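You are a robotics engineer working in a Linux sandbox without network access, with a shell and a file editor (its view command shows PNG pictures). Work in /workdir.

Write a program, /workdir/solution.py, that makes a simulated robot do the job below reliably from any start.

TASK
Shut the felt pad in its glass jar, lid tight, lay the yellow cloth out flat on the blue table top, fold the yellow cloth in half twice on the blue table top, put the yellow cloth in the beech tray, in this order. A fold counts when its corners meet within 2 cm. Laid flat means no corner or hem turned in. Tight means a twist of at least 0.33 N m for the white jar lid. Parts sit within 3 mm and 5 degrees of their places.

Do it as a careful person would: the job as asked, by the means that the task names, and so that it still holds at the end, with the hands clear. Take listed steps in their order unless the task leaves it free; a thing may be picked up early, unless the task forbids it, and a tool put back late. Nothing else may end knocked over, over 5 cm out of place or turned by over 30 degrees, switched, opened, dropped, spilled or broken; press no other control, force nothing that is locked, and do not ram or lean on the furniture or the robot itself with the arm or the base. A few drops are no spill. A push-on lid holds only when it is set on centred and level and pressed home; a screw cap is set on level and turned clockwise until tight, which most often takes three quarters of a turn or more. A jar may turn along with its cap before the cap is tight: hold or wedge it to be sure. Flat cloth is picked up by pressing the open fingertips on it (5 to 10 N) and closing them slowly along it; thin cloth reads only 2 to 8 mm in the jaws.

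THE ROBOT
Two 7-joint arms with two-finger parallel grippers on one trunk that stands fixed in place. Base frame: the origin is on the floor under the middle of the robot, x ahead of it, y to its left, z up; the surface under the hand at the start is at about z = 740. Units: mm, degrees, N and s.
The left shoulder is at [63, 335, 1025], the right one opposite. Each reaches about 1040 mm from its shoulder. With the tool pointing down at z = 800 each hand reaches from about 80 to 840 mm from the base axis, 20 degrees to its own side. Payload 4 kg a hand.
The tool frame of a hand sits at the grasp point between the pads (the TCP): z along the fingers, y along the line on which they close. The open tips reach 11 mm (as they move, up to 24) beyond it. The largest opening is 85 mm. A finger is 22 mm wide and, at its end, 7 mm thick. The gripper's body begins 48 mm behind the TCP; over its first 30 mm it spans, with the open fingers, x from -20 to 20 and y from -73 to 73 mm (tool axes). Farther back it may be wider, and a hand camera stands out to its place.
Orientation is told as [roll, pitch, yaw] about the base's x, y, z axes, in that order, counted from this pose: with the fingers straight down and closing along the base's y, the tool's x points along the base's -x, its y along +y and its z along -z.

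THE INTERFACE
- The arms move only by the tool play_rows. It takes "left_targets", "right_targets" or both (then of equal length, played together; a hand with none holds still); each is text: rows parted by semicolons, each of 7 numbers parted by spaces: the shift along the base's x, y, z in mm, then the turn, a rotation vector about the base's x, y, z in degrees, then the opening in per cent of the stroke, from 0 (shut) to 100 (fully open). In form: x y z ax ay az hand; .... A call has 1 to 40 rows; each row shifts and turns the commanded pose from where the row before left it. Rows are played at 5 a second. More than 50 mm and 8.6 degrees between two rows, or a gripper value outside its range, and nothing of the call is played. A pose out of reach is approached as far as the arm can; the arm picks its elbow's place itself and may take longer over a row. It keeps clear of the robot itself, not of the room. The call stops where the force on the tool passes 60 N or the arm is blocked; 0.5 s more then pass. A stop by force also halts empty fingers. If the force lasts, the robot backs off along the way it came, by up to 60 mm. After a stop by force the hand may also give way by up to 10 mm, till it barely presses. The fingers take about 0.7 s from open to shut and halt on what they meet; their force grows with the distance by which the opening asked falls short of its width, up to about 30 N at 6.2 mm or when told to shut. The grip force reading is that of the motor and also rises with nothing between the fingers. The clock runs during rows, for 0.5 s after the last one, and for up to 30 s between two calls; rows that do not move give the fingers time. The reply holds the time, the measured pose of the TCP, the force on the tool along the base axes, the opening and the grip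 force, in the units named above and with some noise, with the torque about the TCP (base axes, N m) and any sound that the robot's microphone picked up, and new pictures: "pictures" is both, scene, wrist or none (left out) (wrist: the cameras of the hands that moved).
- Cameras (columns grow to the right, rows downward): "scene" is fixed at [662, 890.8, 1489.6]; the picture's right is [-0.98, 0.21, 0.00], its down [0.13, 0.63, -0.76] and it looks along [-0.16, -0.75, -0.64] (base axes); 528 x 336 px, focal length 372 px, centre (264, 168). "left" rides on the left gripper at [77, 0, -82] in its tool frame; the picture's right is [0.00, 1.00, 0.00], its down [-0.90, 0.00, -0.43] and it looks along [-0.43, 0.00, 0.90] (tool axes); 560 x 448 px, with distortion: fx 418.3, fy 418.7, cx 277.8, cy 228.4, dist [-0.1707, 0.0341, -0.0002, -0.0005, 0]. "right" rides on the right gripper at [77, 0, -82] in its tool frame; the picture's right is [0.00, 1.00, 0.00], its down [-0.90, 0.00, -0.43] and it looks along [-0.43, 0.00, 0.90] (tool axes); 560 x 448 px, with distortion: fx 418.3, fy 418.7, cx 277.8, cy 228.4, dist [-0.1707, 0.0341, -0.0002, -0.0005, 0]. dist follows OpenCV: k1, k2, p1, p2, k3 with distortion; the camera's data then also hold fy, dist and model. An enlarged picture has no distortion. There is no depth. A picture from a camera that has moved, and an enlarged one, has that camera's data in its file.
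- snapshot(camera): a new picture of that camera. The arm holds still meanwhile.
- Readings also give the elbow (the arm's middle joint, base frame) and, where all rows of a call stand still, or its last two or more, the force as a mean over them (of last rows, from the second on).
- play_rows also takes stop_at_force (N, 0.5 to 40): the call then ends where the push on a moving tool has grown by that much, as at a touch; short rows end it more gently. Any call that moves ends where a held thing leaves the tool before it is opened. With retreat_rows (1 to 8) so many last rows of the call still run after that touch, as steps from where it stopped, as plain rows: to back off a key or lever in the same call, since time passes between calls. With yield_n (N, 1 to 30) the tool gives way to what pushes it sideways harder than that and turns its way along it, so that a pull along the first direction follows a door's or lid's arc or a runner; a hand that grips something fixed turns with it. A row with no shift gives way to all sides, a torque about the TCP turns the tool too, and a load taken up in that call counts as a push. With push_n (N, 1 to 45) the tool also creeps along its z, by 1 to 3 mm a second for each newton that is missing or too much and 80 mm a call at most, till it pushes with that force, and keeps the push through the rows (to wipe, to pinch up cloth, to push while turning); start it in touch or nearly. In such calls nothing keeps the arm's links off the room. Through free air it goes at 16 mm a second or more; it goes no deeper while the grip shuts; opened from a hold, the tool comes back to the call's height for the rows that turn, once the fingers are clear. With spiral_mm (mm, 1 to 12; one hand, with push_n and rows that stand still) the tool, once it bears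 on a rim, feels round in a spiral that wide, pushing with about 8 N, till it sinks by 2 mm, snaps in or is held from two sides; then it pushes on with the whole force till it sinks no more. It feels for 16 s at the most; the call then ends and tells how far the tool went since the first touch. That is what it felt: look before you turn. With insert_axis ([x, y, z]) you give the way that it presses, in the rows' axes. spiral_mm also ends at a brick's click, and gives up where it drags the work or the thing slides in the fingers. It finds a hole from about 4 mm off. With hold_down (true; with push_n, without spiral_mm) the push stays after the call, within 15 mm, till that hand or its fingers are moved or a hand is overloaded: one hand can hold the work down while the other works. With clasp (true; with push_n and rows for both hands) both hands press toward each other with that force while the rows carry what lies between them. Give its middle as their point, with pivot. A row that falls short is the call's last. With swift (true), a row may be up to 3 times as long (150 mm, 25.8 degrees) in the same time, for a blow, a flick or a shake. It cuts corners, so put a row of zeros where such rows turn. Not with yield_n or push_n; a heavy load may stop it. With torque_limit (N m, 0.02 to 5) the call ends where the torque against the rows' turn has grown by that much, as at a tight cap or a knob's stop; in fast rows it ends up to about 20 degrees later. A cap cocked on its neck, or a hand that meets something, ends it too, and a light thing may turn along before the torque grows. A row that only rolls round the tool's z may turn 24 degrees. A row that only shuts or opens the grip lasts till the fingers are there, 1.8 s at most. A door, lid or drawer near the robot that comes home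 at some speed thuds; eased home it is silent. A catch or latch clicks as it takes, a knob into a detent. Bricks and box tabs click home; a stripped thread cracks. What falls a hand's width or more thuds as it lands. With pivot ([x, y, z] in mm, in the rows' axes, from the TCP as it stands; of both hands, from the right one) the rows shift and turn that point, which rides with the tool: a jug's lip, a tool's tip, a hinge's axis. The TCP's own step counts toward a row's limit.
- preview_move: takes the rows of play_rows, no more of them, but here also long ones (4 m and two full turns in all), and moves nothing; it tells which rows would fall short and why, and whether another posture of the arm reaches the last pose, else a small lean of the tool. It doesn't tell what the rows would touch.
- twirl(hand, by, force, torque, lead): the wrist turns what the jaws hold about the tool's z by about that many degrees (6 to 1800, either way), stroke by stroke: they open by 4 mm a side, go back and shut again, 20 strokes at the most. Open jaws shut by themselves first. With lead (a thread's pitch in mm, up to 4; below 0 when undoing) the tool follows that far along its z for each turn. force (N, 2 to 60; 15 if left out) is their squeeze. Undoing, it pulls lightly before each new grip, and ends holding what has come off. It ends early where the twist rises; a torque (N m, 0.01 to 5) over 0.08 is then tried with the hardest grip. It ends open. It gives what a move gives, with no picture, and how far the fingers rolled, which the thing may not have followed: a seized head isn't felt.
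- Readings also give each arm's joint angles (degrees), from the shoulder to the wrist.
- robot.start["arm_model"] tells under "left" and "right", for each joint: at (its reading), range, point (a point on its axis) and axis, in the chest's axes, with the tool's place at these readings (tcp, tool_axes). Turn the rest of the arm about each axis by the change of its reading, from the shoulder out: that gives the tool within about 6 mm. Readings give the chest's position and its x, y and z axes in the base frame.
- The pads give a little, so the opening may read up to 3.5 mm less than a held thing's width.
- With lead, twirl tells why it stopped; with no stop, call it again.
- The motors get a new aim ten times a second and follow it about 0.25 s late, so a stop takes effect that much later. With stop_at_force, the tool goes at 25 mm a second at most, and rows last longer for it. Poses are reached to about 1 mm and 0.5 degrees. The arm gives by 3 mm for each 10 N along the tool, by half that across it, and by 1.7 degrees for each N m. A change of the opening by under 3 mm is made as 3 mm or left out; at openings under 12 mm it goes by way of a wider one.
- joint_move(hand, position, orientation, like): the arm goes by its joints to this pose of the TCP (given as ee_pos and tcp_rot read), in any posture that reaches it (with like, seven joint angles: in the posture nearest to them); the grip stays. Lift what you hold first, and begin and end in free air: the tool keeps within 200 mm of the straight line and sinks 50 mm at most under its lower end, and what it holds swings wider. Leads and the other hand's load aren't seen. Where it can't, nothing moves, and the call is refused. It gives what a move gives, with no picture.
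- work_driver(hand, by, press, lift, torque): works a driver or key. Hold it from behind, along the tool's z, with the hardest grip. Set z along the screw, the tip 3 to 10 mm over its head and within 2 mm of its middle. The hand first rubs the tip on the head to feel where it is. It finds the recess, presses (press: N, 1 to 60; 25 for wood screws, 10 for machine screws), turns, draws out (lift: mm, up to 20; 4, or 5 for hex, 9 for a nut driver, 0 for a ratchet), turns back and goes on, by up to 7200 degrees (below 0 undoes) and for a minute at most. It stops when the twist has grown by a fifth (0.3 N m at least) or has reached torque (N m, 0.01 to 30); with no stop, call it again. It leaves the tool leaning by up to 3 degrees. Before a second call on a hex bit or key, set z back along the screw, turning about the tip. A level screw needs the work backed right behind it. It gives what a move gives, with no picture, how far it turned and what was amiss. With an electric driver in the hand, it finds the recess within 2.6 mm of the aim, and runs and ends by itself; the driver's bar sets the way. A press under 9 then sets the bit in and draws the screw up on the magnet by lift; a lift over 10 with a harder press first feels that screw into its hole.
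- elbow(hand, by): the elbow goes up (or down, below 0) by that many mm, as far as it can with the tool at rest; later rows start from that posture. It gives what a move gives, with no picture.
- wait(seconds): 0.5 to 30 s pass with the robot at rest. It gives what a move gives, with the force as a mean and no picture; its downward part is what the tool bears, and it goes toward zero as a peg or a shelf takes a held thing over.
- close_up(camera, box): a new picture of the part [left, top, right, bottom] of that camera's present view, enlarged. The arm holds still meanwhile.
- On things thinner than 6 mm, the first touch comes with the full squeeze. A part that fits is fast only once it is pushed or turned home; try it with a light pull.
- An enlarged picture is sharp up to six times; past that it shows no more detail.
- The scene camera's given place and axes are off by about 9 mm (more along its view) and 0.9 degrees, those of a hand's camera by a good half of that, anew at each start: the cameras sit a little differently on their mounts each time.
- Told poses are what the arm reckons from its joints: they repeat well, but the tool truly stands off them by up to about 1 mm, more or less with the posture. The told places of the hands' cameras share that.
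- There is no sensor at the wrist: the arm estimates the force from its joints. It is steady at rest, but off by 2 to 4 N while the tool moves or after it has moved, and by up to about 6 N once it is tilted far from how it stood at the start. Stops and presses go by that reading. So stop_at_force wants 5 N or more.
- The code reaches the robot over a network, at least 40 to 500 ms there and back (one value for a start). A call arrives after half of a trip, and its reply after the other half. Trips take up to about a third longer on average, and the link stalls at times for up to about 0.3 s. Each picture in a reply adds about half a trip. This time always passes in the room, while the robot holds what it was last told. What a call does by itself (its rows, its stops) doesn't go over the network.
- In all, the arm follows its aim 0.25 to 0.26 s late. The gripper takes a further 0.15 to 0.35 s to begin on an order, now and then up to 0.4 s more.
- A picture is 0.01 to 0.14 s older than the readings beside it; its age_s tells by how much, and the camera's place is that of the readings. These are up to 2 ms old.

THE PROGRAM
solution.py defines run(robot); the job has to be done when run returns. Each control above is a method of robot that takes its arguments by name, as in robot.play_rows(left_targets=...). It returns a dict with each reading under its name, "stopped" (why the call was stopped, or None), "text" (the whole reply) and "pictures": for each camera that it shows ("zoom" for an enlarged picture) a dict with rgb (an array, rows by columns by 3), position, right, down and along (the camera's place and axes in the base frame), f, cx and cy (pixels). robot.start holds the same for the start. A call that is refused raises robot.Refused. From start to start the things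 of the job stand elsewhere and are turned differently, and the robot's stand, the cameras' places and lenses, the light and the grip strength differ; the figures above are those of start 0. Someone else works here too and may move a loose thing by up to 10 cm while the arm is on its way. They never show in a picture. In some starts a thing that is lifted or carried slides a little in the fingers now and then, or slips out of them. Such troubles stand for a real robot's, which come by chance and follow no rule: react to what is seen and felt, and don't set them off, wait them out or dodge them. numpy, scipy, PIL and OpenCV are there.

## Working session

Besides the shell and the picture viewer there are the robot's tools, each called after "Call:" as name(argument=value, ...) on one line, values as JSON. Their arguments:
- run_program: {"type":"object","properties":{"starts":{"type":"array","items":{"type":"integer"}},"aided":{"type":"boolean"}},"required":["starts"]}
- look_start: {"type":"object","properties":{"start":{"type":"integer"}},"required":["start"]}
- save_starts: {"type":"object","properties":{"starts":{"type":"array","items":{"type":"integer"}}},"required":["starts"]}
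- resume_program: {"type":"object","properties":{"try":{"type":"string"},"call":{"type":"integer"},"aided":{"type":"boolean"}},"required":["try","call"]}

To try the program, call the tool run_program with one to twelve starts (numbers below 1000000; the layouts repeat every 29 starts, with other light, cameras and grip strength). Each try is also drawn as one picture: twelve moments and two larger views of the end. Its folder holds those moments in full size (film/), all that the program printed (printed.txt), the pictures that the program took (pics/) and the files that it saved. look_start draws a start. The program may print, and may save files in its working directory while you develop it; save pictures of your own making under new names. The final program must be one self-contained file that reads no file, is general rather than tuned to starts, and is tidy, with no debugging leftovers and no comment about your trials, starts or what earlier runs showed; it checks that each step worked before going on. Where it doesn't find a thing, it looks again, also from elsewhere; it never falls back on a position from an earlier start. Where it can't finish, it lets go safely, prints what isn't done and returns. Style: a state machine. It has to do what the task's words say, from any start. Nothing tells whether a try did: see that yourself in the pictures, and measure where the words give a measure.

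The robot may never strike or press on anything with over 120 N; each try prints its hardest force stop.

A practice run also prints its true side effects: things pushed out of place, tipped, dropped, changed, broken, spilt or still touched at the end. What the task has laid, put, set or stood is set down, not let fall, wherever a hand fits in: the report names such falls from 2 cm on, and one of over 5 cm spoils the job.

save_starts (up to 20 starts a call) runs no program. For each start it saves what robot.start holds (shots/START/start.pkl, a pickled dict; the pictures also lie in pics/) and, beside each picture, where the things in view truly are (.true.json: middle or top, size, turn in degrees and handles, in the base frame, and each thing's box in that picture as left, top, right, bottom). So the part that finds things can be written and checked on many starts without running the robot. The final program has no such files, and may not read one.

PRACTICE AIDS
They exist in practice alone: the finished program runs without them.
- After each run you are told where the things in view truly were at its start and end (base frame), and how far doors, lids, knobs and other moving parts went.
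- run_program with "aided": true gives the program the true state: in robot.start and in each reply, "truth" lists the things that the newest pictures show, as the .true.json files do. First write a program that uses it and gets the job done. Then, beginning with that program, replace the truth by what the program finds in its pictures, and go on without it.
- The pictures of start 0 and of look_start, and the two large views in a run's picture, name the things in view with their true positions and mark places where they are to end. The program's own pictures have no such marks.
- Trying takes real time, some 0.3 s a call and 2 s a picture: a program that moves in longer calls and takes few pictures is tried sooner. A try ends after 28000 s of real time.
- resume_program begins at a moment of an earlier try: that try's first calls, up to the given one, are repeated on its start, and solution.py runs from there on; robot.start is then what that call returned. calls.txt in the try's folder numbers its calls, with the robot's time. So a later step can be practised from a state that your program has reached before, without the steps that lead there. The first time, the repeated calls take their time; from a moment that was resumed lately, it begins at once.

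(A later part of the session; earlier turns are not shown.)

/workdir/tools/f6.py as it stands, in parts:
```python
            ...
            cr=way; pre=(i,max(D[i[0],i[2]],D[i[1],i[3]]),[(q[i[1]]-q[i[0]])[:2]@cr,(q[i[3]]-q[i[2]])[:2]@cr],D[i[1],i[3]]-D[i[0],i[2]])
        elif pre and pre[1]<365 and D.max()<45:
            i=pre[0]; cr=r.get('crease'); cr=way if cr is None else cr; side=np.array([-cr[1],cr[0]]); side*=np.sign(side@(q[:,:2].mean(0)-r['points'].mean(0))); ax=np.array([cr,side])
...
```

```bash
cd /workdir; sed 's/D.max()<45/45<=D.max()<100/; s/pre\[1\]<365/pre[1]<400/' tools/f6.py > /tmp/f6b.py; python /tmp/f6b.py 02 04 06 07 | grep first | cut -c1-150; sed 's/pre\[1\]<365/pre[1]>365/' tools/f6.py > /tmp/f6c.py;  python /tmp/f6c.py 02 04 06 07 | cut -c1-150; python tools/f6.py 02 04 | cut -c1-150; cat tools/f5.py
```

```text
021_start12 168 first pre W-U -50 -37 lenW-U 19 | U(16,-23,z13) W(-2,24,z3) U(-10,-22,z2) W(-5,21,z1) max 51
021_start5 173 first pre W-U -36 -28 lenW-U 25 | U(24,-19,z11) W(-25,12,z8) W(9,19,z6) U(-7,-11,z3) max 58
028_start14 331 first pre W-U 6 3 lenW-U -3 | W(-17,-0,z3) U(-10,8,z3) U(41,-7,z1) W(-14,-0,z1) max 58
028_start2 270 first pre W-U 5 6 lenW-U -1 | U(-7,15,z2) W(-22,0,z2) U(45,-15,z1) W(-15,-1,z1) max 69
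043_start61 213 first pre W-U 3 6 lenW-U -1 | U(64,1,z13) U(-20,4,z4) W(-21,1,z2) W(-22,-5,z1) max 87
043_start61 389 first pre W-U 2 4 lenW-U 5 | U(-21,12,z4) W(-22,9,z3) U(64,-25,z1) W(-22,3,z1) max 93
043_start66 349 first pre W-U 9 1 lenW-U -1 | U(-7,11,z15) U(54,-17,z13) W(-25,7,z2) W(-23,-0,z1) max 83
045_start78 192 first pre W-U 1 3 lenW-U 3 | U(38,-15,z13) U(-13,-4,z5) W(-17,-13,z4) W(-7,32,z1) max 65
045_start82 197 first pre W-U 23 8 lenW-U 4 | U(41,31,z1) W(-2,-37,z1) W(-22,3,z1) U(-17,4,z1) max 80
048_start71 450 first pre W-U 4 2 lenW-U -2 | U(24,10,z2) U(2,9,z2) W(4,6,z1) W(-31,-25,z1) max 66
048_start79 390 first pre W-U -1 2 lenW-U 6 | U(9,9,z7) W(7,8,z6) U(13,6,z1) W(-30,-24,z1) max 52
062_start101 289 first pre W-U 3 1 lenW-U 3 | U(-1,-7,z4) U(14,18,z2) W(-23,-24,z1) W(11,13,z1) max 56
062_start92 267 first pre W-U 5 2 lenW-U 2 | W(-17,-8,z2) U(-1,4,z2) U(35,18,z1) W(-18,-13,z1) max 62
074_start147 590 first pre W-U -14 17 lenW-U 31 | U(0,16,z8) W(-18,0,z4) W(-21,-2,z1) U(38,-15,z1) max 60
076_start193 373 first pre W-U 1 2 lenW-U -2 | U(6,4,z7) W(4,8,z3) W(-35,-35,z2) U(25,22,z1) max 82
076_start200 490 first pre W-U -1 1 lenW-U 1 | W(20,17,z1) W(-37,12,z1) U(-34,-1,z1) U(52,-28,z1) max 98
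077_start205 605 first pre W-U 2 -1 lenW-U 12 | U(16,23,z7) U(-14,-9,z1) W(-29,-15,z1) W(28,1,z1) max 60
077_start224 275 first pre W-U 1 -1 lenW-U 7 | W(-16,-9,z10) W(-16,-4,z8) U(38,14,z7) U(-6,-1,z7) max 58
077_start224 708 first pre W-U 3 -1 lenW-U 2 | W(9,21,z5) U(23,23,z2) W(-23,-22,z1) U(-9,-22,z1) max 64
077_start225 527 first pre W-U -44 -6 lenW-U -36 | U(-11,-15,z8) W(28,25,z6) U(-9,-19,z3) W(-8,9,z2) max 57
078_start369 294 first pre W-U -6 6 lenW-U -1 | W(-12,-5,z5) U(-20,5,z3) U(-12,-1,z1) W(44,1,z1) max 65
025_start18 188 first pre W-U 1 2 lenW-U 3 | U(-5,2,z4) W(-6,1,z2) W(3,-3,z2) U(7,0,z1) max 13
028_start11 287 first pre W-U 12 11 lenW-U 7 | U(-1,5,z6) W(-5,0,z5) W(-2,-0,z3) U(8,-6,z1) max 15
028_start9 237 first pre W-U 2 1 lenW-U 5 | U(-3,-2,z6) W(-5,0,z4) W(-2,-3,z3) U(10,4,z1) max 16
043_start61 407 first pre W-U 2 4 lenW-U 5 | U(3,2,z12) W(1,2,z10) W(-3,2,z8) U(-2,-5,z7) max 10
043_start64 230 first pre W-U 5 -0 lenW-U 4 | W(-9,-5,z8) U(-2,7,z6) W(-8,-7,z1) U(19,5,z1) max 31
043_start64 247       pre W-U 5 -0 lenW-U 4 | W(-6,-2,z16) U(4,6,z14) W(-8,-3,z8) U(9,-1,z7) max 18
043_start64 250       pre W-U 5 -0 lenW-U 4 | W(-6,-2,z16) U(4,6,z14) W(-8,-3,z8) U(9,-1,z7) max 18
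043_start70 372 first pre W-U 6 4 lenW-U 2 | U(2,2,z8) W(-7,-0,z2) U(9,4,z1) W(-4,-5,z1) max 17
043_start70 389       pre W-U 6 4 lenW-U 2 | U(-2,-2,z11) W(-3,1,z8) U(7,3,z7) W(-3,-2,z7) max 11
062_start87 215 first pre W-U 1 -0 lenW-U 2 | U(9,8,z6) W(-11,-4,z3) U(7,0,z1) W(-5,-4,z1) max 24
062_start87 235       pre W-U 1 -0 lenW-U 2 | U(20,8,z12) W(-8,-6,z44) U(-6,2,z23) W(-7,-4,z38) max 45
062_start92 288 first pre W-U 5 2 lenW-U 2 | W(-7,-9,z9) U(4,3,z9) W(-10,-14,z8) U(13,19,z7) max 41
062_start98 200 first pre W-U 14 -8 lenW-U 5 | W(11,16,z3) U(-12,-10,z2) W(-9,-13,z1) U(10,6,z1) max 35
062_start98 220       pre W-U 14 -8 lenW-U 5 | W(12,14,z8) U(1,-5,z11) W(-11,-13,z12) U(-2,5,z7) max 36
021_start6 201 first pre W-U 38 17 lenW-U -29 | W(12,-16,z6) U(-6,3,z4) W(3,5,z1) U(-10,9,z1) max 34
024_start6 36 first pre W-U 5 1 lenW-U -0 | U(-5,-1,z8) W(-3,-3,z6) W(-0,-1,z3) U(9,4,z1) max 17
025_start24 165 first pre W-U 1 8 lenW-U 2 | U(-2,0,z11) W(-6,-3,z2) U(8,4,z1) W(-0,-1,z1) max 16
028_start12 217 first pre W-U 5 4 lenW-U 1 | U(-3,3,z8) W(-4,-2,z5) W(-2,-5,z1) U(10,3,z1) max 15
043_start59 219 first pre W-U 1 6 lenW-U -2 | U(-2,-0,z5) W(-4,-3,z2) U(11,5,z1) W(-4,-2,z1) max 17
043_start59 236       pre W-U 1 6 lenW-U -2 | U(4,2,z12) W(-3,-2,z10) U(4,2,z7) W(-4,-2,z8) max 9
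043_start59 239       pre W-U 1 6 lenW-U -2 | U(4,2,z12) W(-3,-2,z10) U(4,2,z7) W(-4,-2,z8) max 9
043_start59 395 first pre W-U 2 8 lenW-U 0 | U(-2,-0,z7) W(-4,-1,z6) W(-1,-2,z4) U(8,4,z1) max 14
043_start59 412       pre W-U 2 8 lenW-U 0 | U(5,1,z12) W(-3,-1,z12) W(-3,-1,z10) U(1,2,z7) max 8
import re,sys,glob,numpy as np
rows=[]
for d in sorted(glob.glob('/workdir/runs/0*')):
    try: L=open(d+'/log.txt').read().split('\n')
    except: continue
    st=''; pre=None; plan=None; gaps=''
    for l in L:
        if l.startswith('STATE'): st=l.split()[1]
        if 'PLAN' in l and st=='second_fold': plan=l
        if st=='second_fold' and 'follow<' in l and 'lay_down' in l: gaps=' '.join(re.findall(r'gap ([\d.]+)',l))
        if 'LOOK' in l and ' q [' in l:
            q=np.array(eval(re.search(r'q (\[\[.*\]\])',l)[1]),float); D=np.linalg.norm(q[:,None]-q,axis=2)
            if st=='second_fold':
                a=0; b=int(np.argsort(D[0])[1]); c,e=[i for i in range(4) if i not in(a,b)]
                if abs(c-a)%2==0: c,e=e,c
                idx=[a,b,c,e] if q[a,2]+q[c,2]>=q[b,2]+q[e,2] else [b,a,e,c]
                pre=(q,D,idx); plan=None
            elif st=='stow' and pre and plan:
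                q0,D0,i=pre; ln=max(D0[i[0],i[2]],D0[i[1],i[3]])
                m=re.search(r'turn (-?\d+).*way (-?\d+)',plan)
                rows.append((b if False else ('01' if {i[0],i[1]} in({0,1},{2,3}) else '03'),d.split('/')[-1],ln,max(D0[i[0],i[1]],D0[i[2],i[3]]),D[i[0],i[1]],D[i[2],i[3]],D[i[0],i[2]],D[i[1],i[3]],D.max(),m[1],m[2],gaps,re.findall(r'tilt(\d+)',plan))); pre=None
for r in sorted(rows): print(r[0],r[1],'len %.0f pre %.0f | WU %.0f %.0f UU %.0f WW %.0f max %.0f'%r[2:9],'turn',r[9],'way',r[10],'gaps',r[11],*r[12])
```

```bash
cd /workdir; ls runs/043_start59 | head -20; for r in 043_start59 043_start70 043_start64 028_start9 028_start12 028_start17; do echo "== $r"; awk '/STATE second_fold/{f=1} f&&/PLAN|press<|gather<|clamp<|squeeze<|pinch<|follow<|release<|slip/{print} /STATE stow/{exit}' runs/$r/log.txt | sed -E 's/Mz[-0-9.]+ //g; s/F\[[^]]* ([-0-9.]+) *\]/Fz\1/g' | cut -c1-210; done
```

```text
calls.txt
film
film.png
log.txt
pics
printed.txt
rec.pkl
solution.py
states.pkl
== 043_start59
  PLAN fold True span 165->0.0 cost 65 turn -1 way 0 edge [-233 -120] l[-122   17] cl1 tilt0 r[-119 -147] cl1 tilt24
[201] 493.2s 2r pinch<lay_down  |l [670.8  37.8 773.6] h1 l[0 0] Fz1.3 gap 50.4/0 |r [507.2  35.6 775.9] h-179 l[24  0] Fz0.6 gap 50.4/0
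[202] 495.8s 9r press<pinch {'push_n': 8.0} |l [671.8  37.8 764.5] h1 l[0 0] Fz7.9 gap 50.8/1
[203] 504.5s 12r pinch<lay_down {'push_n': 8.0} |l [672.2  37.4 767.7] h1 l[0 0] Fz8.1 gap 4.9/5
[204] 506.0s 4r pinch<lay_down  |l [671.5  38.1 767.9] h1 l[0 0] Fz2.1 gap 4.9/6
[205] 508.1s 7r pinch<lay_down  |l [671.1  38.7 817.1] h1 l[0 0] Fz2.3 gap 4.9/6 |r [508.2  35.3 775.4] h-179 l[24  1] Fz0.6 gap 60.5/0
[206] 510.8s 6r pinch<lay_down  |r [508.2  35.3 775.5] h-179 l[24  1] Fz1. gap 3.6/21
[207] 512.7s 6r follow<lay_down  |l [632.   17.6 986.4] h0 l[  0 -12] Fz0.3 gap 4.9/5 |r [472.5  12.1 988.5] h-180 l[12  0] Fz0.1 gap 3.6/21
[208] 515.6s 7r follow<lay_down  |l [616.2 232.6 988.1] h0 l[0 0] Fz1.5 gap 4.9/6 |r [461.1 225.6 985.3] h-180 l[ 0 24] Fz0.4 gap 3.6/21
[210] 521.3s 14r follow<lay_down  |l [614.3  12.9 797.7] h0 l[0 0] Fz1.1 gap 4.9/5 |r [450.8  12.1 799.9] h180 l[24  0] Fz0.8 gap 3.6/21
[211] 523.4s 4r follow<lay_down  |l [615.6  -8.5 770.7] h0 l[0 0] Fz4.7 gap 4.3/21 |r [455.9  -7.8 775.8] h180 l[12  1] Fz9.7 gap 5.2/20
[212] 524.9s 4r release<lay_down {'push_n': 4.0} |l [615.5  -8.4 771.2] h0 l[0 0] Fz4. gap 4.0/20 |r [456.1  -7.6 777.6] h-180 l[12  0] Fz4.5 gap 4.9/21
[213] 527.2s 8r release<lay_down {'push_n': 4.0} |l [615.8 -33.6 765.9] h-0 l[0 0] Fz3.5 gap 50.0/0 |r [456.2 -34.5 768.7] h-180 l[12  0] Fz0.9 gap 50.4/0
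[214] 528.5s 3r release<lay_down  |l [615.8 -33.5 835.5] h-0 l[0 0] Fz1.2 gap 49.7/0 |r [456.3 -34.9 838.4] h-180 l[12  0] Fz-0.5 gap 50.4/0
== 043_start70
  PLAN fold True span 155->0.0 cost 72 turn 0 way 0 edge [-181 -128] l[-130  -58] cl-0 tilt0 r[-131 -213] cl-0 tilt16
[354] 808.9s 2r pinch<lay_down  |l [646.7 103.3 772.8] h0 l[0 0] Fz-0.5 gap 50.2/0 |r [496.8 102.4 775.3] h180 l[16  0] Fz-0.4 gap 50.2/0
[355] 811.4s 9r press<pinch {'push_n': 8.0} |l [646.7 102.2 762.8] h0 l[0 0] Fz8.7 gap 50.5/2
[356] 820.7s 12r pinch<lay_down {'push_n': 8.0} |l [648.1 100.8 765.8] h-0 l[0 0] Fz8. gap 5.0/11
[357] 822.2s 4r pinch<lay_down  |l [647.3 101.4 766.2] h-0 l[0 0] Fz2.8 gap 5.0/12
[358] 824.8s 7r pinch<lay_down  |l [646.1 103.  813.3] h-0 l[0 0] Fz-1.5 gap 3.3/42 |r [496.1 102.7 774.9] h180 l[16  0] Fz1.4 gap 60.1/0
[359] 833.3s 6r pinch<lay_down  |r [495.9 102.8 776.2] h180 l[16  0] Fz2.8 gap 5.0/42
[360] 836.0s 10r follow<lay_down  |l [674.7  28.1 995.1] h-0 l[  0 -24] Fz-0.5 gap 3.3/42 |r [531.4  17.7 996.6] h-180 l[0 0] Fz0.2 gap 4.0/42
[361] 838.1s 6r follow<lay_down  |l [654.1 239.7 997.8] h0 l[0 0] Fz-0.3 gap 3.3/42 |r [509.1 229.9 995.3] h-180 l[ 0 24] Fz-0.5 gap 4.0/42
[363] 843.3s 11r follow<lay_down  |l [655.5   6.  798.2] h0 l[0 0] Fz-0.8 gap 3.3/41 |r [499.9   5.4 801. ] h-180 l[24  0] Fz-0.7 gap 4.0/42
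[364] 844.8s 4r follow<lay_down  |l [655.9 -14.1 775.9] h0 l[0 0] Fz8.2 gap 4.3/41 |r [499.4 -13.3 775.2] h-180 l[24  0] Fz7. gap 4.3/42
[365] 846.3s 4r release<lay_down {'push_n': 4.0} |l [655.7 -14.3 777.6] h0 l[0 0] Fz5.1 gap 4.0/42 |r [499.3 -13.9 775.8] h180 l[24  0] Fz3.7 gap 4.3/42
[366] 848.6s 8r release<lay_down {'push_n': 4.0} |l [654. -40. 766.] h0 l[0 0] Fz-2.1 gap 50.2/0 |r [500.6 -40.6 765.6] h-180 l[24  0] Fz2.3 gap 50.2/0
[367] 849.9s 3r release<lay_down  |l [653.7 -39.9 836.1] h0 l[0 0] Fz-0.3 gap 50.2/0 |r [501.1 -41.2 835. ] h-180 l[24  0] Fz-0.1 gap 50.2/0
== 043_start64
  PLAN fold True span 154->0.0 cost 60 turn 0 way 0 edge [-241 -132] l[-127    3] cl-0 tilt0 r[-127 -150] cl-0 tilt24
[212] 539.8s 2r pinch<lay_down  |l [649.3   6.1 774. ] h0 l[0 0] Fz-2. gap 50.3/0 |r [496.8   6.2 775.3] h180 l[24  0] Fz-0.7 gap 50.0/0
[213] 542.3s 9r press<pinch {'push_n': 8.0} |l [650.2   5.  762.7] h0 l[0 0] Fz7.8 gap 50.7/1
[214] 551.7s 12r pinch<lay_down {'push_n': 8.0} |l [651.1   3.8 766. ] h0 l[0 0] Fz7.5 gap 5.5/4
[215] 553.3s 4r pinch<lay_down  |l [650.5   4.5 766.2] h0 l[0 0] Fz3.3 gap 2.2/22
[216] 555.5s 7r pinch<lay_down  |l [649.3   5.8 813.2] h0 l[0 0] Fz-2. gap 2.2/22 |r [497.2   4.8 775.1] h-180 l[24  0] Fz0.1 gap 59.9/0
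[217] 558.6s 6r pinch<lay_down  |r [497.1   5.2 775.8] h-180 l[24  0] Fz0.2 gap 4.1/23
[218] 561.7s 7r follow<lay_down  |l [612.6  16.1 996.2] h0 l[  0 -12] Fz-2. gap 2.2/23 |r [464.9  10.2 997.5] h-180 l[12  0] Fz-1.4 gap 4.1/23
[219] 564.5s 6r follow<lay_down  |l [591.1 205.1 997. ] h0 l[0 0] Fz-2. gap 2.2/23 |r [436.5 199.9 998.9] h-180 l[24 12] Fz-1.8 gap 4.1/23
[221] 570.0s 12r follow<lay_down  |l [591.6 -26.1 798.2] h0 l[0 1] Fz-1.3 gap 2.2/23 |r [443.2 -26.5 799.5] h-180 l[12  0] Fz-0.3 gap 4.1/23
[222] 571.5s 3r follow<lay_down  |l [590.1 -47.1 769.1] h0 l[0 0] Fz-0.3 gap 2.2/23 |r [443.2 -45.  777.7] h-180 l[13  0] Fz11.3 gap 4.1/23
[223] 573.1s 4r release<lay_down {'push_n': 4.0} |l [590.3 -47.6 767.4] h0 l[0 0] Fz4.5 gap 2.2/23 |r [442.9 -46.  778.7] h180 l[12  0] Fz4.2 gap 4.1/23
[224] 575.4s 8r release<lay_down {'push_n': 4.0} |l [591.1 -71.4 763.9] h0 l[0 0] Fz3. gap 51.1/2 |r [443.3 -73.1 770.9] h-180 l[12  0] Fz-0.6 gap 49.6/0
[225] 577.6s 3r release<lay_down  |l [589.8 -72.4 828.9] h0 l[0 0] Fz-0.7 gap 50.3/0 |r [443.2 -72.6 840.6] h-180 l[12  0] Fz0.8 gap 49.6/0
== 028_start9
  PLAN fold True span 155->0.0 cost 29 turn 90 way 90 edge [-76 -93] l[-134   71] cl-0 tilt0 r[-135  -84] cl-0 tilt24
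[222] 501.4s 2r press<pinch  |l [622.2 145.2 774. ] h-0 l[0 0] Fz0.7 gap 50.5/0 |r [468.5 146.9 777.1] h-0 l[24  0] Fz-1.4 gap 50.2/0
[223] 503.7s 9r press<pinch {'push_n': 8.0} |l [622.5 145.3 762.8] h-0 l[0 0] Fz7.2 gap 50.5/1 |r [468.4 147.9 765. ] h-0 l[24  0] Fz8.4 gap 50.9/2
[224] 511.9s 12r pinch<lay_down {'push_n': 8.0} |l [623.4 144.9 766. ] h-0 l[0 0] Fz8.9 gap 4.2/12 |r [468.1 148.3 767.9] h-0 l[24  1] Fz7.5 gap 6.5/19
[225] 515.9s 17r follow<lay_down  |l [445.1  70.  990.4] h90 l[0 0] Fz0.9 gap 4.2/11 |r [444.9 -85.9 990.2] h90 l[ 0 24] Fz-0.3 gap 4.6/41
[226] 517.4s 5r follow<lay_down  |l [296.6 163.1 994.9] h90 l[0 0] Fz-0.2 gap 4.2/12 |r [296.9   6.8 998.2] h90 l[ 0 24] Fz-0.1 gap 4.6/41
[228] 522.7s 15r follow<lay_down  |l [598.5 163.3 797.8] h90 l[0 0] Fz-0.1 gap 4.2/11 |r [599.6   7.7 801.2] h90 l[ 0 24] Fz-1.1 gap 4.6/40
[229] 524.0s 3r follow<lay_down  |l [619.7 163.2 769.5] h90 l[0 0] Fz0.1 gap 4.2/13 |r [620.    9.7 775.1] h90 l[ 0 24] Fz7.6 gap 5.3/41
[230] 525.4s 4r release<lay_down {'push_n': 4.0} |l [619.7 162.6 767.1] h90 l[0 0] Fz3.6 gap 4.2/11 |r [619.2   9.6 776.5] h90 l[ 0 24] Fz4.5 gap 4.9/41
[231] 527.5s 8r release<lay_down {'push_n': 4.0} |l [644.1 162.8 763.1] h90 l[0 0] Fz4.1 gap 50.9/2 |r [644.1  11.1 766.9] h90 l[ 0 24] Fz4.2 gap 50.5/1
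[232] 528.7s 3r release<lay_down  |l [643.6 162.9 830. ] h90 l[0 0] Fz-0.7 gap 50.5/0 |r [643.5   9.9 833.6] h90 l[ 0 24] Fz-0.5 gap 50.2/0
== 028_start12
  PLAN fold True span 165->0.0 cost 34 turn 91 way 90 edge [ -72 -153] l[-128  -47] cl-1 tilt0 r[-130 -212] cl-1 tilt24
[202] 466.2s 2r press<pinch  |l [652.3  93.3 773.2] h-1 l[0 0] Fz0.8 gap 50.4/0 |r [488.1  95.7 775.7] h-1 l[24  0] Fz-0.4 gap 50.1/0
[203] 468.7s 9r press<pinch {'push_n': 8.0} |l [652.5  92.9 762.6] h-1 l[0 0] Fz7.2 gap 50.7/1 |r [488.3  96.5 765.3] h-1 l[24  0] Fz7.5 gap 50.7/2
[204] 477.9s 12r pinch<lay_down {'push_n': 8.0} |l [653.   92.2 765.8] h-1 l[0 0] Fz8.1 gap 5.3/4 |r [488.5  96.5 767.9] h-1 l[24  0] Fz6.9 gap 3.6/28
[205] 482.0s 17r follow<lay_down  |l [590.3  95.7 981.4] h90 l[0 0] Fz1.7 gap 5.3/4 |r [590.2 -70.6 983. ] h90 l[ 0 24] Fz-2.3 gap 3.6/28
[206] 483.6s 5r follow<lay_down  |l [440.5 117.  986.8] h90 l[0 0] Fz2.2 gap 5.3/4 |r [442.1 -49.1 988.4] h90 l[ 0 24] Fz-1. gap 3.6/28
[208] 488.3s 13r follow<lay_down  |l [678.4 116.6 797.9] h90 l[0 0] Fz1.7 gap 5.3/4 |r [678.7 -47.8 800.3] h90 l[ 0 24] Fz-1. gap 3.6/28
[209] 489.6s 3r follow<lay_down  |l [698.6 117.1 769.9] h90 l[0 0] Fz3.6 gap 5.6/5 |r [700.9 -46.6 778.2] h90 l[ 0 24] Fz7.4 gap 3.9/28
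[210] 491.0s 4r release<lay_down {'push_n': 4.0} |l [698.5 117.1 769.8] h90 l[0 0] Fz3.9 gap 5.6/5 |r [699.8 -47.1 778.9] h90 l[ 0 24] Fz4.6 gap 3.6/28
[211] 493.1s 8r release<lay_down {'push_n': 4.0} |l [723.8 116.7 763.4] h90 l[0 0] Fz5. gap 50.7/2 |r [724.7 -45.4 770.2] h90 l[ 0 24] Fz-0.2 gap 50.4/0
[212] 495.1s 3r release<lay_down  |l [723.3 117.2 830.9] h90 l[0 0] Fz2.4 gap 50.1/0 |r [724.  -45.7 840. ] h90 l[ 0 24] Fz-0.5 gap 50.4/0
== 028_start17
  PLAN fold True span 155->0.0 cost 32 turn 90 way 90 edge [ -98 -156] l[-164    3] cl-0 tilt0 r[-165 -151] cl-0 tilt24
[321] 747.4s 2r press<pinch  |l [647.2 181.1 773.5] h-0 l[0 0] Fz0.1 gap 50.5/0 |r [493.6 179.9 776. ] h1 l[24  0] Fz2.2 gap 50.0/0
[322] 749.9s 9r press<pinch {'push_n': 8.0} |l [647.8 180.5 763.1] h-0 l[0 0] Fz8.6 gap 50.8/1 |r [493.7 180.3 765.2] h1 l[24  0] Fz6.9 gap 50.0/1
[323] 754.0s 12r pinch<lay_down {'push_n': 8.0} |l [648.9 180.6 766.3] h0 l[0 0] Fz8.6 gap 3.5/26 |r [494.  180.8 767.9] h0 l[24  0] Fz7.9 gap 2.4/26
[324] 758.1s 17r follow<lay_down  |l [534.  164.1 992.3] h90 l[0 0] Fz0.2 gap 4.1/26 |r [534.9   8.7 994.6] h90 l[ 0 24] Fz2. gap 2.4/26
[325] 759.8s 5r follow<lay_down  |l [385.  188.  997.8] h90 l[0 0] Fz0.4 gap 4.1/25 |r [386.7  32.5 998.7] h90 l[ 0 24] Fz0.7 gap 2.4/26
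[327] 764.7s 13r follow<lay_down  |l [631.5 189.3 797.7] h90 l[0 0] Fz1.1 gap 4.1/26 |r [631.1  34.1 800.1] h90 l[ 0 24] Fz0.8 gap 2.4/26
[328] 766.0s 3r follow<lay_down  |l [650.8 189.2 770.7] h90 l[0 0] Fz5.8 gap 4.1/26 |r [651.8  34.  772.2] h91 l[ 0 24] Fz2.3 gap 2.4/26
[329] 767.5s 4r release<lay_down {'push_n': 4.0} |l [650.4 189.  771.6] h90 l[0 0] Fz4.5 gap 4.1/26 |r [651.5  33.8 770.1] h90 l[ 0 24] Fz3.1 gap 2.4/26
[330] 769.7s 8r release<lay_down {'push_n': 4.0} |l [675.4 190.  765.9] h90 l[0 0] Fz0.3 gap 50.5/0 |r [676.8  35.1 765.3] h91 l[ 0 24] Fz0.5 gap 50.8/0
[331] 771.8s 3r release<lay_down  |l [675.3 189.7 835.9] h90 l[0 0] Fz-0.2 gap 50.5/0 |r [677.3  34.2 834.7] h91 l[ 0 24] Fz-0.1 gap 50.5/0
```

```bash
cd /workdir; grep -n "def pinch(" -A24 runs/028_start9/solution.py; grep -n "def middle_line" -A12 runs/028_start9/solution.py;  grep -n "def stow" -A26 runs/043_start59/solution.py | head -60; for d in runs/07[78]*; do grep -A3 -E "PLAN fold True span 3" $d/log.txt >/dev/null; awk '/PLAN fold True span 3/{f=1} f&&/clamp<pinch/{print; f=0}' $d/log.txt | grep -oE "gap [0-9.]+/[0-9]+" | tr '\n' ' '; done; echo; for d in runs/07[678]*; do awk '/PLAN fold True span 1/{f=1; printf "\n"} f&&/clamp<pinch|squeeze<|catch</{print} /follow<lay/{f=0}' $d/log.txt | sed -E 's/^\[[0-9]+\] [0-9.]+s [0-9]+r ([a-z]+<[a-z])[a-z_]*/\1/; s/\{[^}]*\}//; s/\|([lr]) \[[^]]*\] h[-0-9]+ l\[[^]]*\] F\[[^]]*\] Mz[-0-9.]+ gap/\1/g' | awk 'NF==0{printf "\n"; next}{printf "%s; ",$0}'; done | tr -s ' '
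```

```text
1506:    def pinch(self, plan):
1507-        """Presses the open fingertips on the cloth and closes them along it."""
1508-        arms, holds = self.arms, plan.carry.holds
1509-        self.press(holds)
1510-        grown = tip_length(14.0) - tip_length(PINCH)
1511-        arms.play({side: [Step(arms.pose(side).shifted(at(hold.closing * hold.gather, 0.0) - grown * hold.axes[:, 2]), 14.0, rows=6, ramp=True),
1512-                          Step(gap=0.0, rows=6)] for side, hold in holds.items()}, push_n=8.0, insert_axis=DOWN)
1513-        if not self.holds_all(holds):
1514-            self.release({side: -hold.closing for side, hold in holds.items()})
1515-            raise Trouble("the fingers caught no cloth")
1516-
1517-    def holds_all(self, holds):
1518-        return all(self.arms.gap(side) > 1.2 for side in holds)
1519-
1520-    def follow(self, route, speed, pictures="none"):
1521-        """Goes along a route with the cloth; a hand that loses it on the way goes on all the same."""
1522-        ways = {side: [Step(poses[side], speed=speed) for poses in route] for side in route[0]}
1523-        if pictures != "none":
1524-            ways = {side: way + [Step(rows=3)] for side, way in ways.items()}
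1525-        for _ in range(3):
1526-            stopped = self.arms.play(ways, pictures=pictures)
1527-            if not stopped:
1528-                return
1529-            if "left the tool" not in stopped:
1530-                break
898:def middle_line(corners, k):
899-    """The two ends of the line that halves the k-th side of a rectangle and the opposite one, to be pinched astride."""
900-    ends = [(corners[i] + corners[(i + 1) % 4]) / 2 for i in (k, (k + 2) % 4)]
901-    along = unit(ends[1] - ends[0])
902-    return [Corner(end, along * sense, left_of(along), inset=11.0, outer=-PINCH / 2, exact=True) for end, sense in zip(ends, (1, -1))]
903-
904-
905-def plans_to_fold(table, zone, outline, k, look_ahead):
906-    """Ways to halve the k-th side of the cloth, the cheapest first; with a look ahead to the pinch for the next fold."""
907-    corners, costs = outline.corners(), {}
908-    lengths = sides_of(corners)
909-    length, width = lengths[[k, k - 2]].mean() / 2, lengths[[k - 1, k - 3]].mean()
910-
1749:    def stow(self, outline):
1750-        """Takes the folded cloth by its last crease and draws it over a rim into the tray. Tells whether there was a way."""
1751-        for holds, route, way in routes_to_stow(self.cell.table(), self.cell.tray, outline, self.crease)[:6]:
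1752-            if self.rehearse([holds, *route]):
1753-                self.pinch(holds)
1754-                self.follow(route[:-1], 130.0)
1755-                self.follow(route[-1:], 60.0)
1756-                self.release(dict.fromkeys(holds, way), 34.0)
1757-                self.expected = self.cell.tray.centre
1758-                return True
1759-        return False
1760-
1761-
1762-# ---------------------------------------------------------------- the job
1763-
1764-class Job:
1765-    """The state machine. Each state does one step, checks it, and names the next state."""
1766-
1767-    TRIES = {"begin": 3, "search": 8, "calibrate": 4, "stand_jar": 8, "free_things": 4, "pad": 8, "lid": 8, "tighten": 5,
1768-             "park": 4, "flatten": 30, "second_fold": 8, "stow": 6, "check": 8}
1769-
1770-    def __init__(self, robot):
1771-        self.cell = Cell(robot)
1772-        self.cloth = ClothWork(self.cell)
1773-        self.jar = None
1774-        self.calibrated = []
1775-        self.tries = dict.fromkeys(self.TRIES, 0)
--
1881:    def stow(self):
1882-        self.cell.look_at_tray()
1883-        outline = self.cloth.look(TOP + 7.0)
1884-        if fold_miss(outline, *self.cloth.size) > 40.0:
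1885-            return "flatten"
1886-        return "check" if self.cloth.stow(outline) else "flatten"
1887-
1888-    def check(self):
1889-        outline = self.cloth.look(TRAY_FLOOR + 7.0)
1890-        if self.cell.tray.margin(outline.points) < 2.0 or fold_miss(outline, *self.cloth.size) > 40.0:
1891-            return "flatten"
1892-        self.done("the cloth is not folded twice")
1893-        self.done("the cloth is not in the tray")
1894-        return None
1895-
1896-
1897-def run(robot):
1898-    Job(robot).run()
1899-
1900-
1901-# ================================================================ dev only
1902-import os, time, json, pickle, sys, traceback
1903-LOG = open('log.txt', 'w')
1904-START = int(os.path.basename(os.getcwd()).split('start')[-1]) if 'start' in os.path.basename(os.getcwd()) else -1
1905-np.set_printoptions(precision=1, suppress=True, linewidth=200)
1906-def log(*a): print(*a, file=LOG, flush=True)
1907-class Enough(BaseException): pass
gap 2.3/35 gap 2.3/35 gap 4.0/3 gap 5.6/3 gap 4.3/4 gap 5.9/5 gap 2.5/42 gap 2.9/15 gap 3.2/11 gap 2.9/7 gap 2.9/7 gap 3.1/4 gap 1.6/33 gap 2.4/33 gap 2.9/13 gap 2.4/33 gap 2.5/34 gap 3.6/5 gap 2.5/17 gap 3.2/6 gap 2.2/38 gap 2.5/39 gap 2.3/31 gap 5.7/6 gap 2.6/17 gap 2.9/14 gap 2.9/10 gap 3.2/4 gap 3.6/5 gap 1.3/27 gap 2.9/12 gap 2.9/5 gap 1.7/35 gap 2.9/7 gap 2.9/9 gap 3.2/5 gap 2.3/36 gap 2.9/8 gap 1.9/37 gap 2.4/37 gap 2.4/30 gap 2.4/29 gap 2.9/6 gap 2.9/10 gap 3.2/3 gap 4.8/4 gap 2.9/9 gap 2.4/38 gap 2.4/21 gap 3.2/4 gap 2.3/35 gap 2.9/5 gap 2.3/29 gap 2.3/29 gap 2.8/5 gap 3.1/5 

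clamp<p l 5.9/9 r 4.1/45; squeeze<c l 3.7/45; 
clamp<p l 3.1/37 r 13.2/35; 
clamp<p l 64.5/13 r 75.9/6; squeeze<c l 80.3/6 r 85.3/8; squeeze<c l 85.3/6 r 87.1/9; squeeze<c l 81.1/6 r 75.1/5; squeeze<c l 81.6/6 r 72.3/5; squeeze<c l 72.0/5 r 40.3/19; 
clamp<p r 2.7/34; catch<p l 60.1/0 r 2.7/35; catch<p l 3.6/35; 
clamp<p r 3.7/7; squeeze<c r 2.8/20; catch<p l 60.5/0 r 2.8/20; catch<p l 1.2/20; 
clamp<p r 3.7/6; squeeze<c r 1.6/20; catch<p l 60.5/0 r 1.6/20; catch<p l 2.5/20; 
clamp<p r 5.6/3; squeeze<c r 4.0/20; catch<p l 60.1/0 r 4.0/20; catch<p l 5.3/20; 
clamp<p l 3.2/42; catch<p l 3.2/42 r 60.4/0; catch<p r 4.0/41; 
clamp<p l 4.3/10; squeeze<c l 2.9/32; catch<p l 2.9/33 r 60.0/0; catch<p r 3.6/12; squeeze<c r 3.1/32; 
clamp<p l 1.9/11; squeeze<c l 1.6/33; catch<p l 1.6/33 r 60.0/0; catch<p r 3.1/33; 
clamp<p r 4.8/9; squeeze<c r 3.6/33; catch<p l 60.4/0 r 3.6/34; catch<p l 2.9/7; squeeze<c l 2.5/34; 
clamp<p r 4.3/9; squeeze<c r 3.2/39; catch<p l 60.5/0 r 3.2/39; catch<p l 4.3/12; squeeze<c l 3.6/39; 
clamp<p l 3.6/6; squeeze<c l 2.2/39; catch<p l 2.2/39 r 60.5/0; catch<p r 2.9/7; squeeze<c r 2.5/39; 
clamp<p r 6.8/9; squeeze<c r 3.9/31; catch<p l 60.3/0 r 3.6/31; catch<p l 0.0/26; 
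clamp<p r 4.7/4; squeeze<c r 3.1/31; catch<p l 60.3/0 r 3.1/31; catch<p l 14.0/30; 
clamp<p r 3.2/44; catch<p l 60.5/0 r 3.2/44; catch<p l 4.5/44; 
clamp<p r 4.8/11; squeeze<c r 3.2/44; catch<p l 60.5/0 r 3.2/44; catch<p l 5.1/44; 
clamp<p r 6.5/11; squeeze<c r 4.3/27; catch<p l 59.9/0 r 4.3/27; catch<p l 3.6/27; 
clamp<p l 2.9/36; catch<p l 2.9/35 r 60.3/0; catch<p r 4.1/35; 
clamp<p r 4.1/4; squeeze<c r 2.0/36; catch<p l 60.3/0 r 2.0/35; catch<p l 2.9/11; squeeze<c l 2.3/36; 
clamp<p l 2.9/35; catch<p l 2.9/36 r 60.3/0; catch<p r 4.1/36; 
clamp<p l 4.3/9; squeeze<c l 3.2/36; catch<p l 3.2/36 r 60.0/0; catch<p r 3.5/36; 
clamp<p l 4.0/11; squeeze<c l 3.1/37; catch<p l 3.1/36 r 60.4/0; catch<p r 4.0/10; squeeze<c r 3.6/37; 
clamp<p l 4.4/10; squeeze<c l 3.2/30; catch<p l 3.2/30 r 60.4/0; catch<p r 4.0/29; 
clamp<p r 4.3/9; squeeze<c r 3.2/38; catch<p l 59.9/0 r 3.2/38; catch<p l 4.0/39; 
clamp<p r 4.8/7; squeeze<c r 2.4/30; catch<p l 60.4/0 r 2.4/30; catch<p l 4.0/8; squeeze<c l 3.6/30; 
clamp<p r 3.5/38; catch<p l 60.5/0 r 3.3/37; catch<p l 4.0/31; 
clamp<p r 7.6/18; catch<p l 60.3/0 r 4.1/21; catch<p l 4.3/20; 
clamp<p l 6.5/7; squeeze<c l 3.6/34; catch<p l 3.6/35 r 59.9/0; catch<p r 5.6/23; 
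clamp<p r 8.7/25; catch<p l 60.4/0 r 2.3/6; catch<p l 4.2/9; squeeze<c l 3.4/29; 
clamp<p r 2.8/6; squeeze<c r 2.1/39; catch<p l 60.5/0 r 2.1/38; catch<p l 4.5/11; squeeze<c l 3.8/38; 
```

```bash
cd /workdir; grep -n "def routes_to_stow" -A48 runs/043_start59/solution.py; grep -n "    def pinch(" -A34 runs/043_start59/solution.py; for r in 043_start59 043_start64 078_start192 078_start108 077_start221; do echo "== $r"; awk '/STATE stow/{f=1} f&&/STOW|press<|gather<|clamp<|squeeze<|pinch<|follow<|release<|now/{print} /STATE check/{exit}' runs/$r/log.txt | sed -E 's/Mz[-0-9.]+ //g' | cut -c1-230; done
```

```text
992:def routes_to_stow(table, tray, outline, crease):
993-    """Pinches at the middle of the last crease, with routes into the tray and the way that the cloth then points; the
994-    cheapest first. The cloth never hangs free, for then its inner layer would slide out."""
995-    corners, found = outline.corners(), []
996-    k = min(range(4), key=lambda k: side_corners(corners, k)[0].inward @ crease)
997-    ends, length = side_corners(corners, k), sides_of(corners)[[k - 1, k - 3]].mean()
998-    middle = replace(ends[0], point=(ends[0].point + ends[1].point) / 2, inset=0.0, outer=SCOOP - PINCH, exact=True, roll=ROLL)
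999-    for holds in pinches(table, [middle], outline, 1.0):
1000-        (side, hold), = holds.items()
1001-        for tow in sorted(tows(table, tray, hold.point, -hold.closing, length), key=lambda tow: tow.cost)[:4]:
1002-            carry = Carry(table, holds, tow.turns[-1])
1003-            to_go = np.linalg.norm(tow.places - tow.places[-1], axis=1)
1004-            heights = [min(np.interp(tray.margin(xy), [-120.0, -45.0], [24.0, CREST]), np.interp(far, [0.0, 150.0], [40.0, CREST]))
1005-                       if tray.margin(xy) < 0.0 else np.interp(far, [0.0, 150.0], [40.0, CREST]) for xy, far in zip(tow.places, to_go)]
1006-            marks = [({side: xy}, TOP + z, carry.turn - turn) for xy, z, turn in zip(tow.places, heights, tow.turns)]
1007-            route = carry.route([({side: hold.point}, TOP + 20.0, carry.turn), *marks[:-1], (marks[-1][0], TRAY_FLOOR + 7.0, 0.0, 34.0)])
1008-            if route:
1009-                found.append((hold.cost + tow.cost + np.mean([cost_of(poses) for poses in route]), holds, route, turned(-hold.closing, carry.turn)))
1010-    return [item[1:] for item in sorted(found, key=lambda item: item[0])]
1011-
1012-
1013-# ---------------------------------------------------------------- looking about
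1014-
1015-def view_offers(side, target, distance, spin_by=0.0, aim=(17.0, 0.0), slant=0.0):
1016-    """Poses from which the hand's camera sees the target, as nearly `slant` from straight above as may be."""
1017-    way = azimuth(side, target)
1018-    for angle in np.arange(-16.0, 57.0, 8.0):
1019-        down, out = ray(angle)
1020-        lean = ray(way) * angle + turned(np.array(aim), way + spin_by)
1021-        if norm(lean) < 66.0:
1022-            yield Pose(target - distance * at(ray(way) * out, -down), way + spin_by, lean, abs(angle - slant)).carrying(CAMERA)
1023-
1024-
1025-class Cell:
1026-    """The arms and cameras, and what is known of the top and the things on it."""
1027-
1028-    def __init__(self, robot):
1029-        self.arms = Arms(robot)
1030-        self.mounts = {camera: np.zeros(6) for camera in SIDES + ("scene",)}
1031-        self.casts = {camera: np.zeros(2) for camera in self.mounts}
1032-        self.top = self.tray = self.outline = None
1033-        self.blue, self.places = [], {}
1034-
1035-    def table(self, without=(), cloth=False):
1036-        """The top with the things that the hands have to keep off."""
1037-        things = [[*xy, TOP + disc.height, disc.radius] for disc, xy in self.places.items() if disc not in without]
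1038-        if self.tray:
1039-            rim = Outline.through(replace(self.tray, half=self.tray.half - 4.0).corners).points[::8]
1040-            things += [[*xy, TRAY_RIM, 7.0] for xy in rim]
1595:    def pinch(self, holds):
1596-        """Presses the open fingertips on the cloth and closes them along it. That gets only the upper one of two loose
1597-        layers, so a hand at such an edge waits till the other has raised both into a tent, and then shuts on that."""
1598-        arms = self.arms
1599-        if not self.cell.travel({side: hold.raised(70.0) for side, hold in holds.items()}, PINCH):
1600-            raise Trouble("the hands can't get to the cloth")
1601-        arms.go({side: [Step(hold.raised(12.0), speed=150.0)] for side, hold in holds.items()}, tolerance=12.0)
1602-        pressing = {side: hold for side, hold in holds.items() if not hold.loose}
1603-        self.press(pressing)
1604-        arms.play({side: [Step(hold.gathered(arms.pose(side), 14.0), 14.0, rows=6, ramp=True), Step(gap=0.0, rows=6)]
1605-                   for side, hold in pressing.items()}, push_n=8.0, insert_axis=DOWN)
1606-        arms.play({side: [Step(arms.pose(side).raised(5.0)), Step(rows=3)] for side in pressing})
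1607-        PEEKAT(self, 'pinched')
1608-        for side in holds.keys() - pressing.keys():
1609-            other = OTHER[side]
1610-            arms.play({other: [Step(arms.pose(other).raised(TENT), speed=60.0), Step(rows=2)],
1611-                       side: [Step(holds[side].raised(HOVER), 60.0)]})
1612-            PEEKAT(self, 'tent')
1613-            arms.play({side: [Step(gap=20.0, rows=2, ramp=True), Step(gap=0.0, rows=4)]})
1614-            PEEKAT(self, 'shut')
1615-        if not self.holds_all(holds):
1616-            self.release({side: -hold.closing for side, hold in holds.items()})
1617-            raise Trouble("the fingers caught no cloth")
1618-
1619-    def holds_all(self, holds):
1620-        return all(self.arms.gap(side) > 1.2 for side in holds)
1621-
1622-    def follow(self, route, speed, pictures="none"):
1623-        """Goes along a route with the cloth; a hand that loses it on the way goes on all the same."""
1624-        ways = {side: [Step(poses[side], speed=speed) for poses in route] for side in route[0]}
1625-        if pictures != "none":
1626-            ways = {side: way + [Step(rows=3)] for side, way in ways.items()}
1627-        for _ in range(3):
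1628-            stopped = self.arms.play(ways, pictures=pictures)
1629-            if not stopped:
== 043_start59
  STOW 12 (['right'], 12, 'turn', 2, 'off', 1)
[225] 550.1s 2r pinch<stow  |r [532.4 -23.2 773.6] h0 l[0 6] F[ 1.9 -0.5  1.9] gap 50.4/0
[226] 552.6s 9r press<pinch {'push_n': 8.0} |r [532.7 -22.7 763.7] h0 l[0 6] F[-0.2 -1.5  7.5] gap 50.8/1
[227] 555.9s 12r pinch<stow {'push_n': 8.0} |r [533.  -10.5 765.8] h0 l[ 0 18] F[ 0.9 -3.5  8.8] gap 8.5/13
[228] 557.4s 4r pinch<stow  |r [532.7 -10.7 768.4] h0 l[ 0 18] F[ 2.  -1.8  3.8] gap 7.9/12
[229] 562.9s 24r follow<stow  |r [ 564.9 -399.7  817.6] h3 l[0 0] F[ 1.2 -0.6  0.3] gap 5.9/8
[230] 564.6s 5r follow<stow  |r [ 567.9 -436.1  779.5] h2 l[0 0] F[1.8 0.2 4.7] gap 7.6/11
[231] 566.1s 4r release<stow {'push_n': 4.0} |r [ 567.8 -435.9  779.8] h2 l[0 0] F[ 1.4 -0.6  4.3] gap 7.2/11
[232] 568.4s 8r release<stow {'push_n': 4.0} |r [ 567.7 -452.9  773.6] h2 l[0 0] F[ 0.5 -0.7  2. ] gap 34.0/1
[233] 569.7s 3r release<stow  |r [ 567.  -452.9  843.1] h2 l[0 0] F[ 0.3 -0.4 -0.3] gap 33.7/0
== 043_start64
  STOW 4 (['right'], 14, 'turn', 13, 'off', 0)
[236] 600.9s 2r pinch<stow  |r [519.6 -59.9 773.4] h1 l[0 6] F[-1.1  1.5 -1.2] gap 50.3/0
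[237] 603.5s 9r press<pinch {'push_n': 8.0} |r [519.  -60.3 762.7] h1 l[0 5] F[-3.8  0.1  7.5] gap 51.1/2
[238] 606.9s 12r pinch<stow {'push_n': 8.0} |r [520.4 -47.8 766.5] h1 l[ 0 18] F[-2.5 -0.9  8.3] gap 7.0/20
[239] 608.5s 4r pinch<stow  |r [520.  -47.4 769.3] h1 l[ 0 18] F[-1.8  0.4  4.4] gap 5.5/16
[240] 614.9s 28r follow<stow  |r [ 640.7 -500.8  803.8] h13 l[0 0] F[-0.9  1.3 -0.3] gap 3.3/22
[241] 616.3s 3r follow<stow  |r [ 645.7 -505.1  783.8] h13 l[0 0] F[-1.6  1.4  9.4] gap 3.3/23
[242] 617.8s 4r release<stow {'push_n': 4.0} |r [ 645.6 -504.6  784.8] h13 l[0 0] F[-0.8  2.2  4.1] gap 3.3/22
[243] 620.3s 8r release<stow {'push_n': 4.0} |r [ 647.9 -522.3  772.9] h13 l[0 0] F[-2.   0.6  0.4] gap 34.4/0
[244] 621.6s 3r release<stow  |r [ 646.9 -522.   841.7] h13 l[0 0] F[-1.5  1.  -0.7] gap 34.4/0
== 078_start192
  STOW 12 (['right'], 12, 'turn', 24)
[288] 680.6s 9r press<gather {'push_n': 15.0} |r [593.4  35.2 762.9] h-12 l[1 5] F[-6.8 -3.9 14.9] gap 52.8/4
[289] 683.2s 8r gather<pinch {'push_n': 16.0} |r [600.1  42.9 766.6] h-12 l[ 4 17] F[-1.8 -9.5 15.8] gap 15.5/4
[290] 685.0s 4r clamp<pinch {'push_n': 16.0} |r [600.   43.9 766.2] h-12 l[ 4 18] F[-1.4 -7.4 15.5] gap 12.7/21
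   now shut l 84.8/0 r 12.7/21 open 0.25 top 760.0 q [[711, 189, 742], [707, 186, 741], [708, 177, 741], [708, 182, 751]] sides [5, 9, 11, 11] diag 12,10
[292] 690.6s 24r follow<tow  |r [ 680.3 -307.7  807. ] h21 l[0 0] F[-1.6  0.2 -2.9] gap 12.7/21
[293] 692.1s 5r follow<tow  |r [ 706.3 -340.9  779. ] h24 l[0 0] F[-2.7  0.1 -0.1] gap 12.7/21
[294] 693.5s 4r release<tow {'push_n': 4.0} |r [ 706.8 -340.2  775.6] h23 l[0 0] F[-0.6 -0.3  0.9] gap 13.2/21
[295] 695.6s 8r release<tow {'push_n': 4.0} |r [ 713.2 -358.1  772. ] h24 l[0 0] F[-0.5 -1.6  2.5] gap 34.0/0
   now opened l 84.8/0 r 34.0/0 open 0.27 top 767.0 q [[702, -162, 749], [700, -164, 748], [703, -167, 747], [713, -181, 756]] sides [3, 4, 19, 23] diag 5,22
[297] 696.9s 3r release<tow  |r [ 711.9 -356.9  837.9] h24 l[0 0] F[-2.2 -0.7 -3.7] gap 34.0/0
== 078_start108
  STOW 15 (['right'], 12, 'turn', -6)
[300] 691.5s 9r press<gather {'push_n': 16.3} |r [528.    4.1 762.2] h2 l[0 5] F[-5.4 -4.5 16.8] gap 52.4/5
[301] 693.8s 8r gather<pinch {'push_n': 17.3} |r [531.6  12.7 766.5] h2 l[ 0 17] F[-1.2 -9.  17.7] gap 14.4/2
[302] 696.1s 4r clamp<pinch {'push_n': 17.3} |r [531.7  14.8 765.7] h2 l[ 0 18] F[-2.  -7.5 18.3] gap 8.0/28
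   now shut l 84.8/0 r 8.0/28 open 0.24 top 763.0 q [[439, 174, 741], [438, 175, 745], [433, 169, 746], [461, 165, 741]] sides [4, 7, 28, 23] diag 9,25
[304] 702.0s 24r follow<tow  |r [ 498.5 -368.2  795.9] h-5 l[0 0] F[1.2 0.5 0.4] gap 4.8/18
[305] 703.2s 2r follow<tow  |r [ 501.9 -377.9  777.4] h-6 l[0 0] F[ 0.6 -0.2  0.8] gap 4.8/18
[306] 704.7s 4r release<tow {'push_n': 4.0} |r [ 502.  -378.1  775.3] h-6 l[0 0] F[ 0.  -1.2  3.2] gap 4.8/18
[307] 707.0s 8r release<tow {'push_n': 4.0} |r [ 499.9 -394.7  772.1] h-6 l[0 0] F[0.  1.  3.4] gap 34.8/0
   now opened l 84.8/0 r 34.8/0 open 0.25 top 777.0 q [[432, -209, 749], [433, -208, 752], [421, -228, 752], [436, -209, 747]] sides [3, 23, 24, 4] diag 22,5
[309] 708.6s 3r release<tow  |r [ 499.5 -395.   841.1] h-6 l[0 0] F[ 0.6 -0.5 -0.2] gap 34.4/0
== 077_start221
  STOW 12 (['right'], 13, 'turn', 25)
[237] 650.2s 9r press<gather {'push_n': 16.3} |r [577.3  48.5 763.1] h-1 l[0 6] F[-3.6 -4.4 16.3] gap 51.2/4
[238] 652.7s 8r gather<pinch {'push_n': 17.3} |r [581.9  57.2 766.3] h-1 l[ 0 18] F[ -1.3 -11.3  15.7] gap 11.2/2
[239] 655.1s 4r clamp<pinch {'push_n': 17.3} |r [582.1  61.1 765.2] h-1 l[ 1 19] F[ 0.1 -7.5 16.9] gap 4.8/44
   now shut l 85.1/0 r 4.8/44 open 0.24 top 766.0 q [[666, 223, 742], [665, 222, 741], [669, 211, 741], [668, 217, 749]] sides [1, 11, 10, 9] diag 12,9
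[241] 661.7s 26r follow<tow  |r [ 695.  -335.1  794.7] h25 l[ 0 -1] F[ 1.4 -0.1  1.5] gap 3.8/44
[242] 663.0s 2r follow<tow  |r [ 703.4 -342.4  778.3] h25 l[0 0] F[ 0.7 -1.4  4.9] gap 3.8/44
[243] 664.6s 4r release<tow {'push_n': 4.0} |r [ 703.2 -342.5  779.1] h25 l[0 0] F[ 0.4 -1.2  2.7] gap 3.8/44
[244] 667.1s 8r release<tow {'push_n': 4.0} |r [ 709.9 -357.5  772.8] h25 l[0 0] F[ 0.9 -0.3  2.3] gap 33.9/1
   now opened l 85.1/0 r 33.9/1 open 0.26 top 764.0 q [[688, -168, 749], [690, -168, 747], [697, -173, 747], [694, -178, 755]] sides [2, 8, 9, 13] diag 10,13
[246] 669.1s 3r release<tow  |r [ 710.2 -357.9  842.2] h25 l[0 0] F[ 1.8 -1.8  0.6] gap 33.9/0
```

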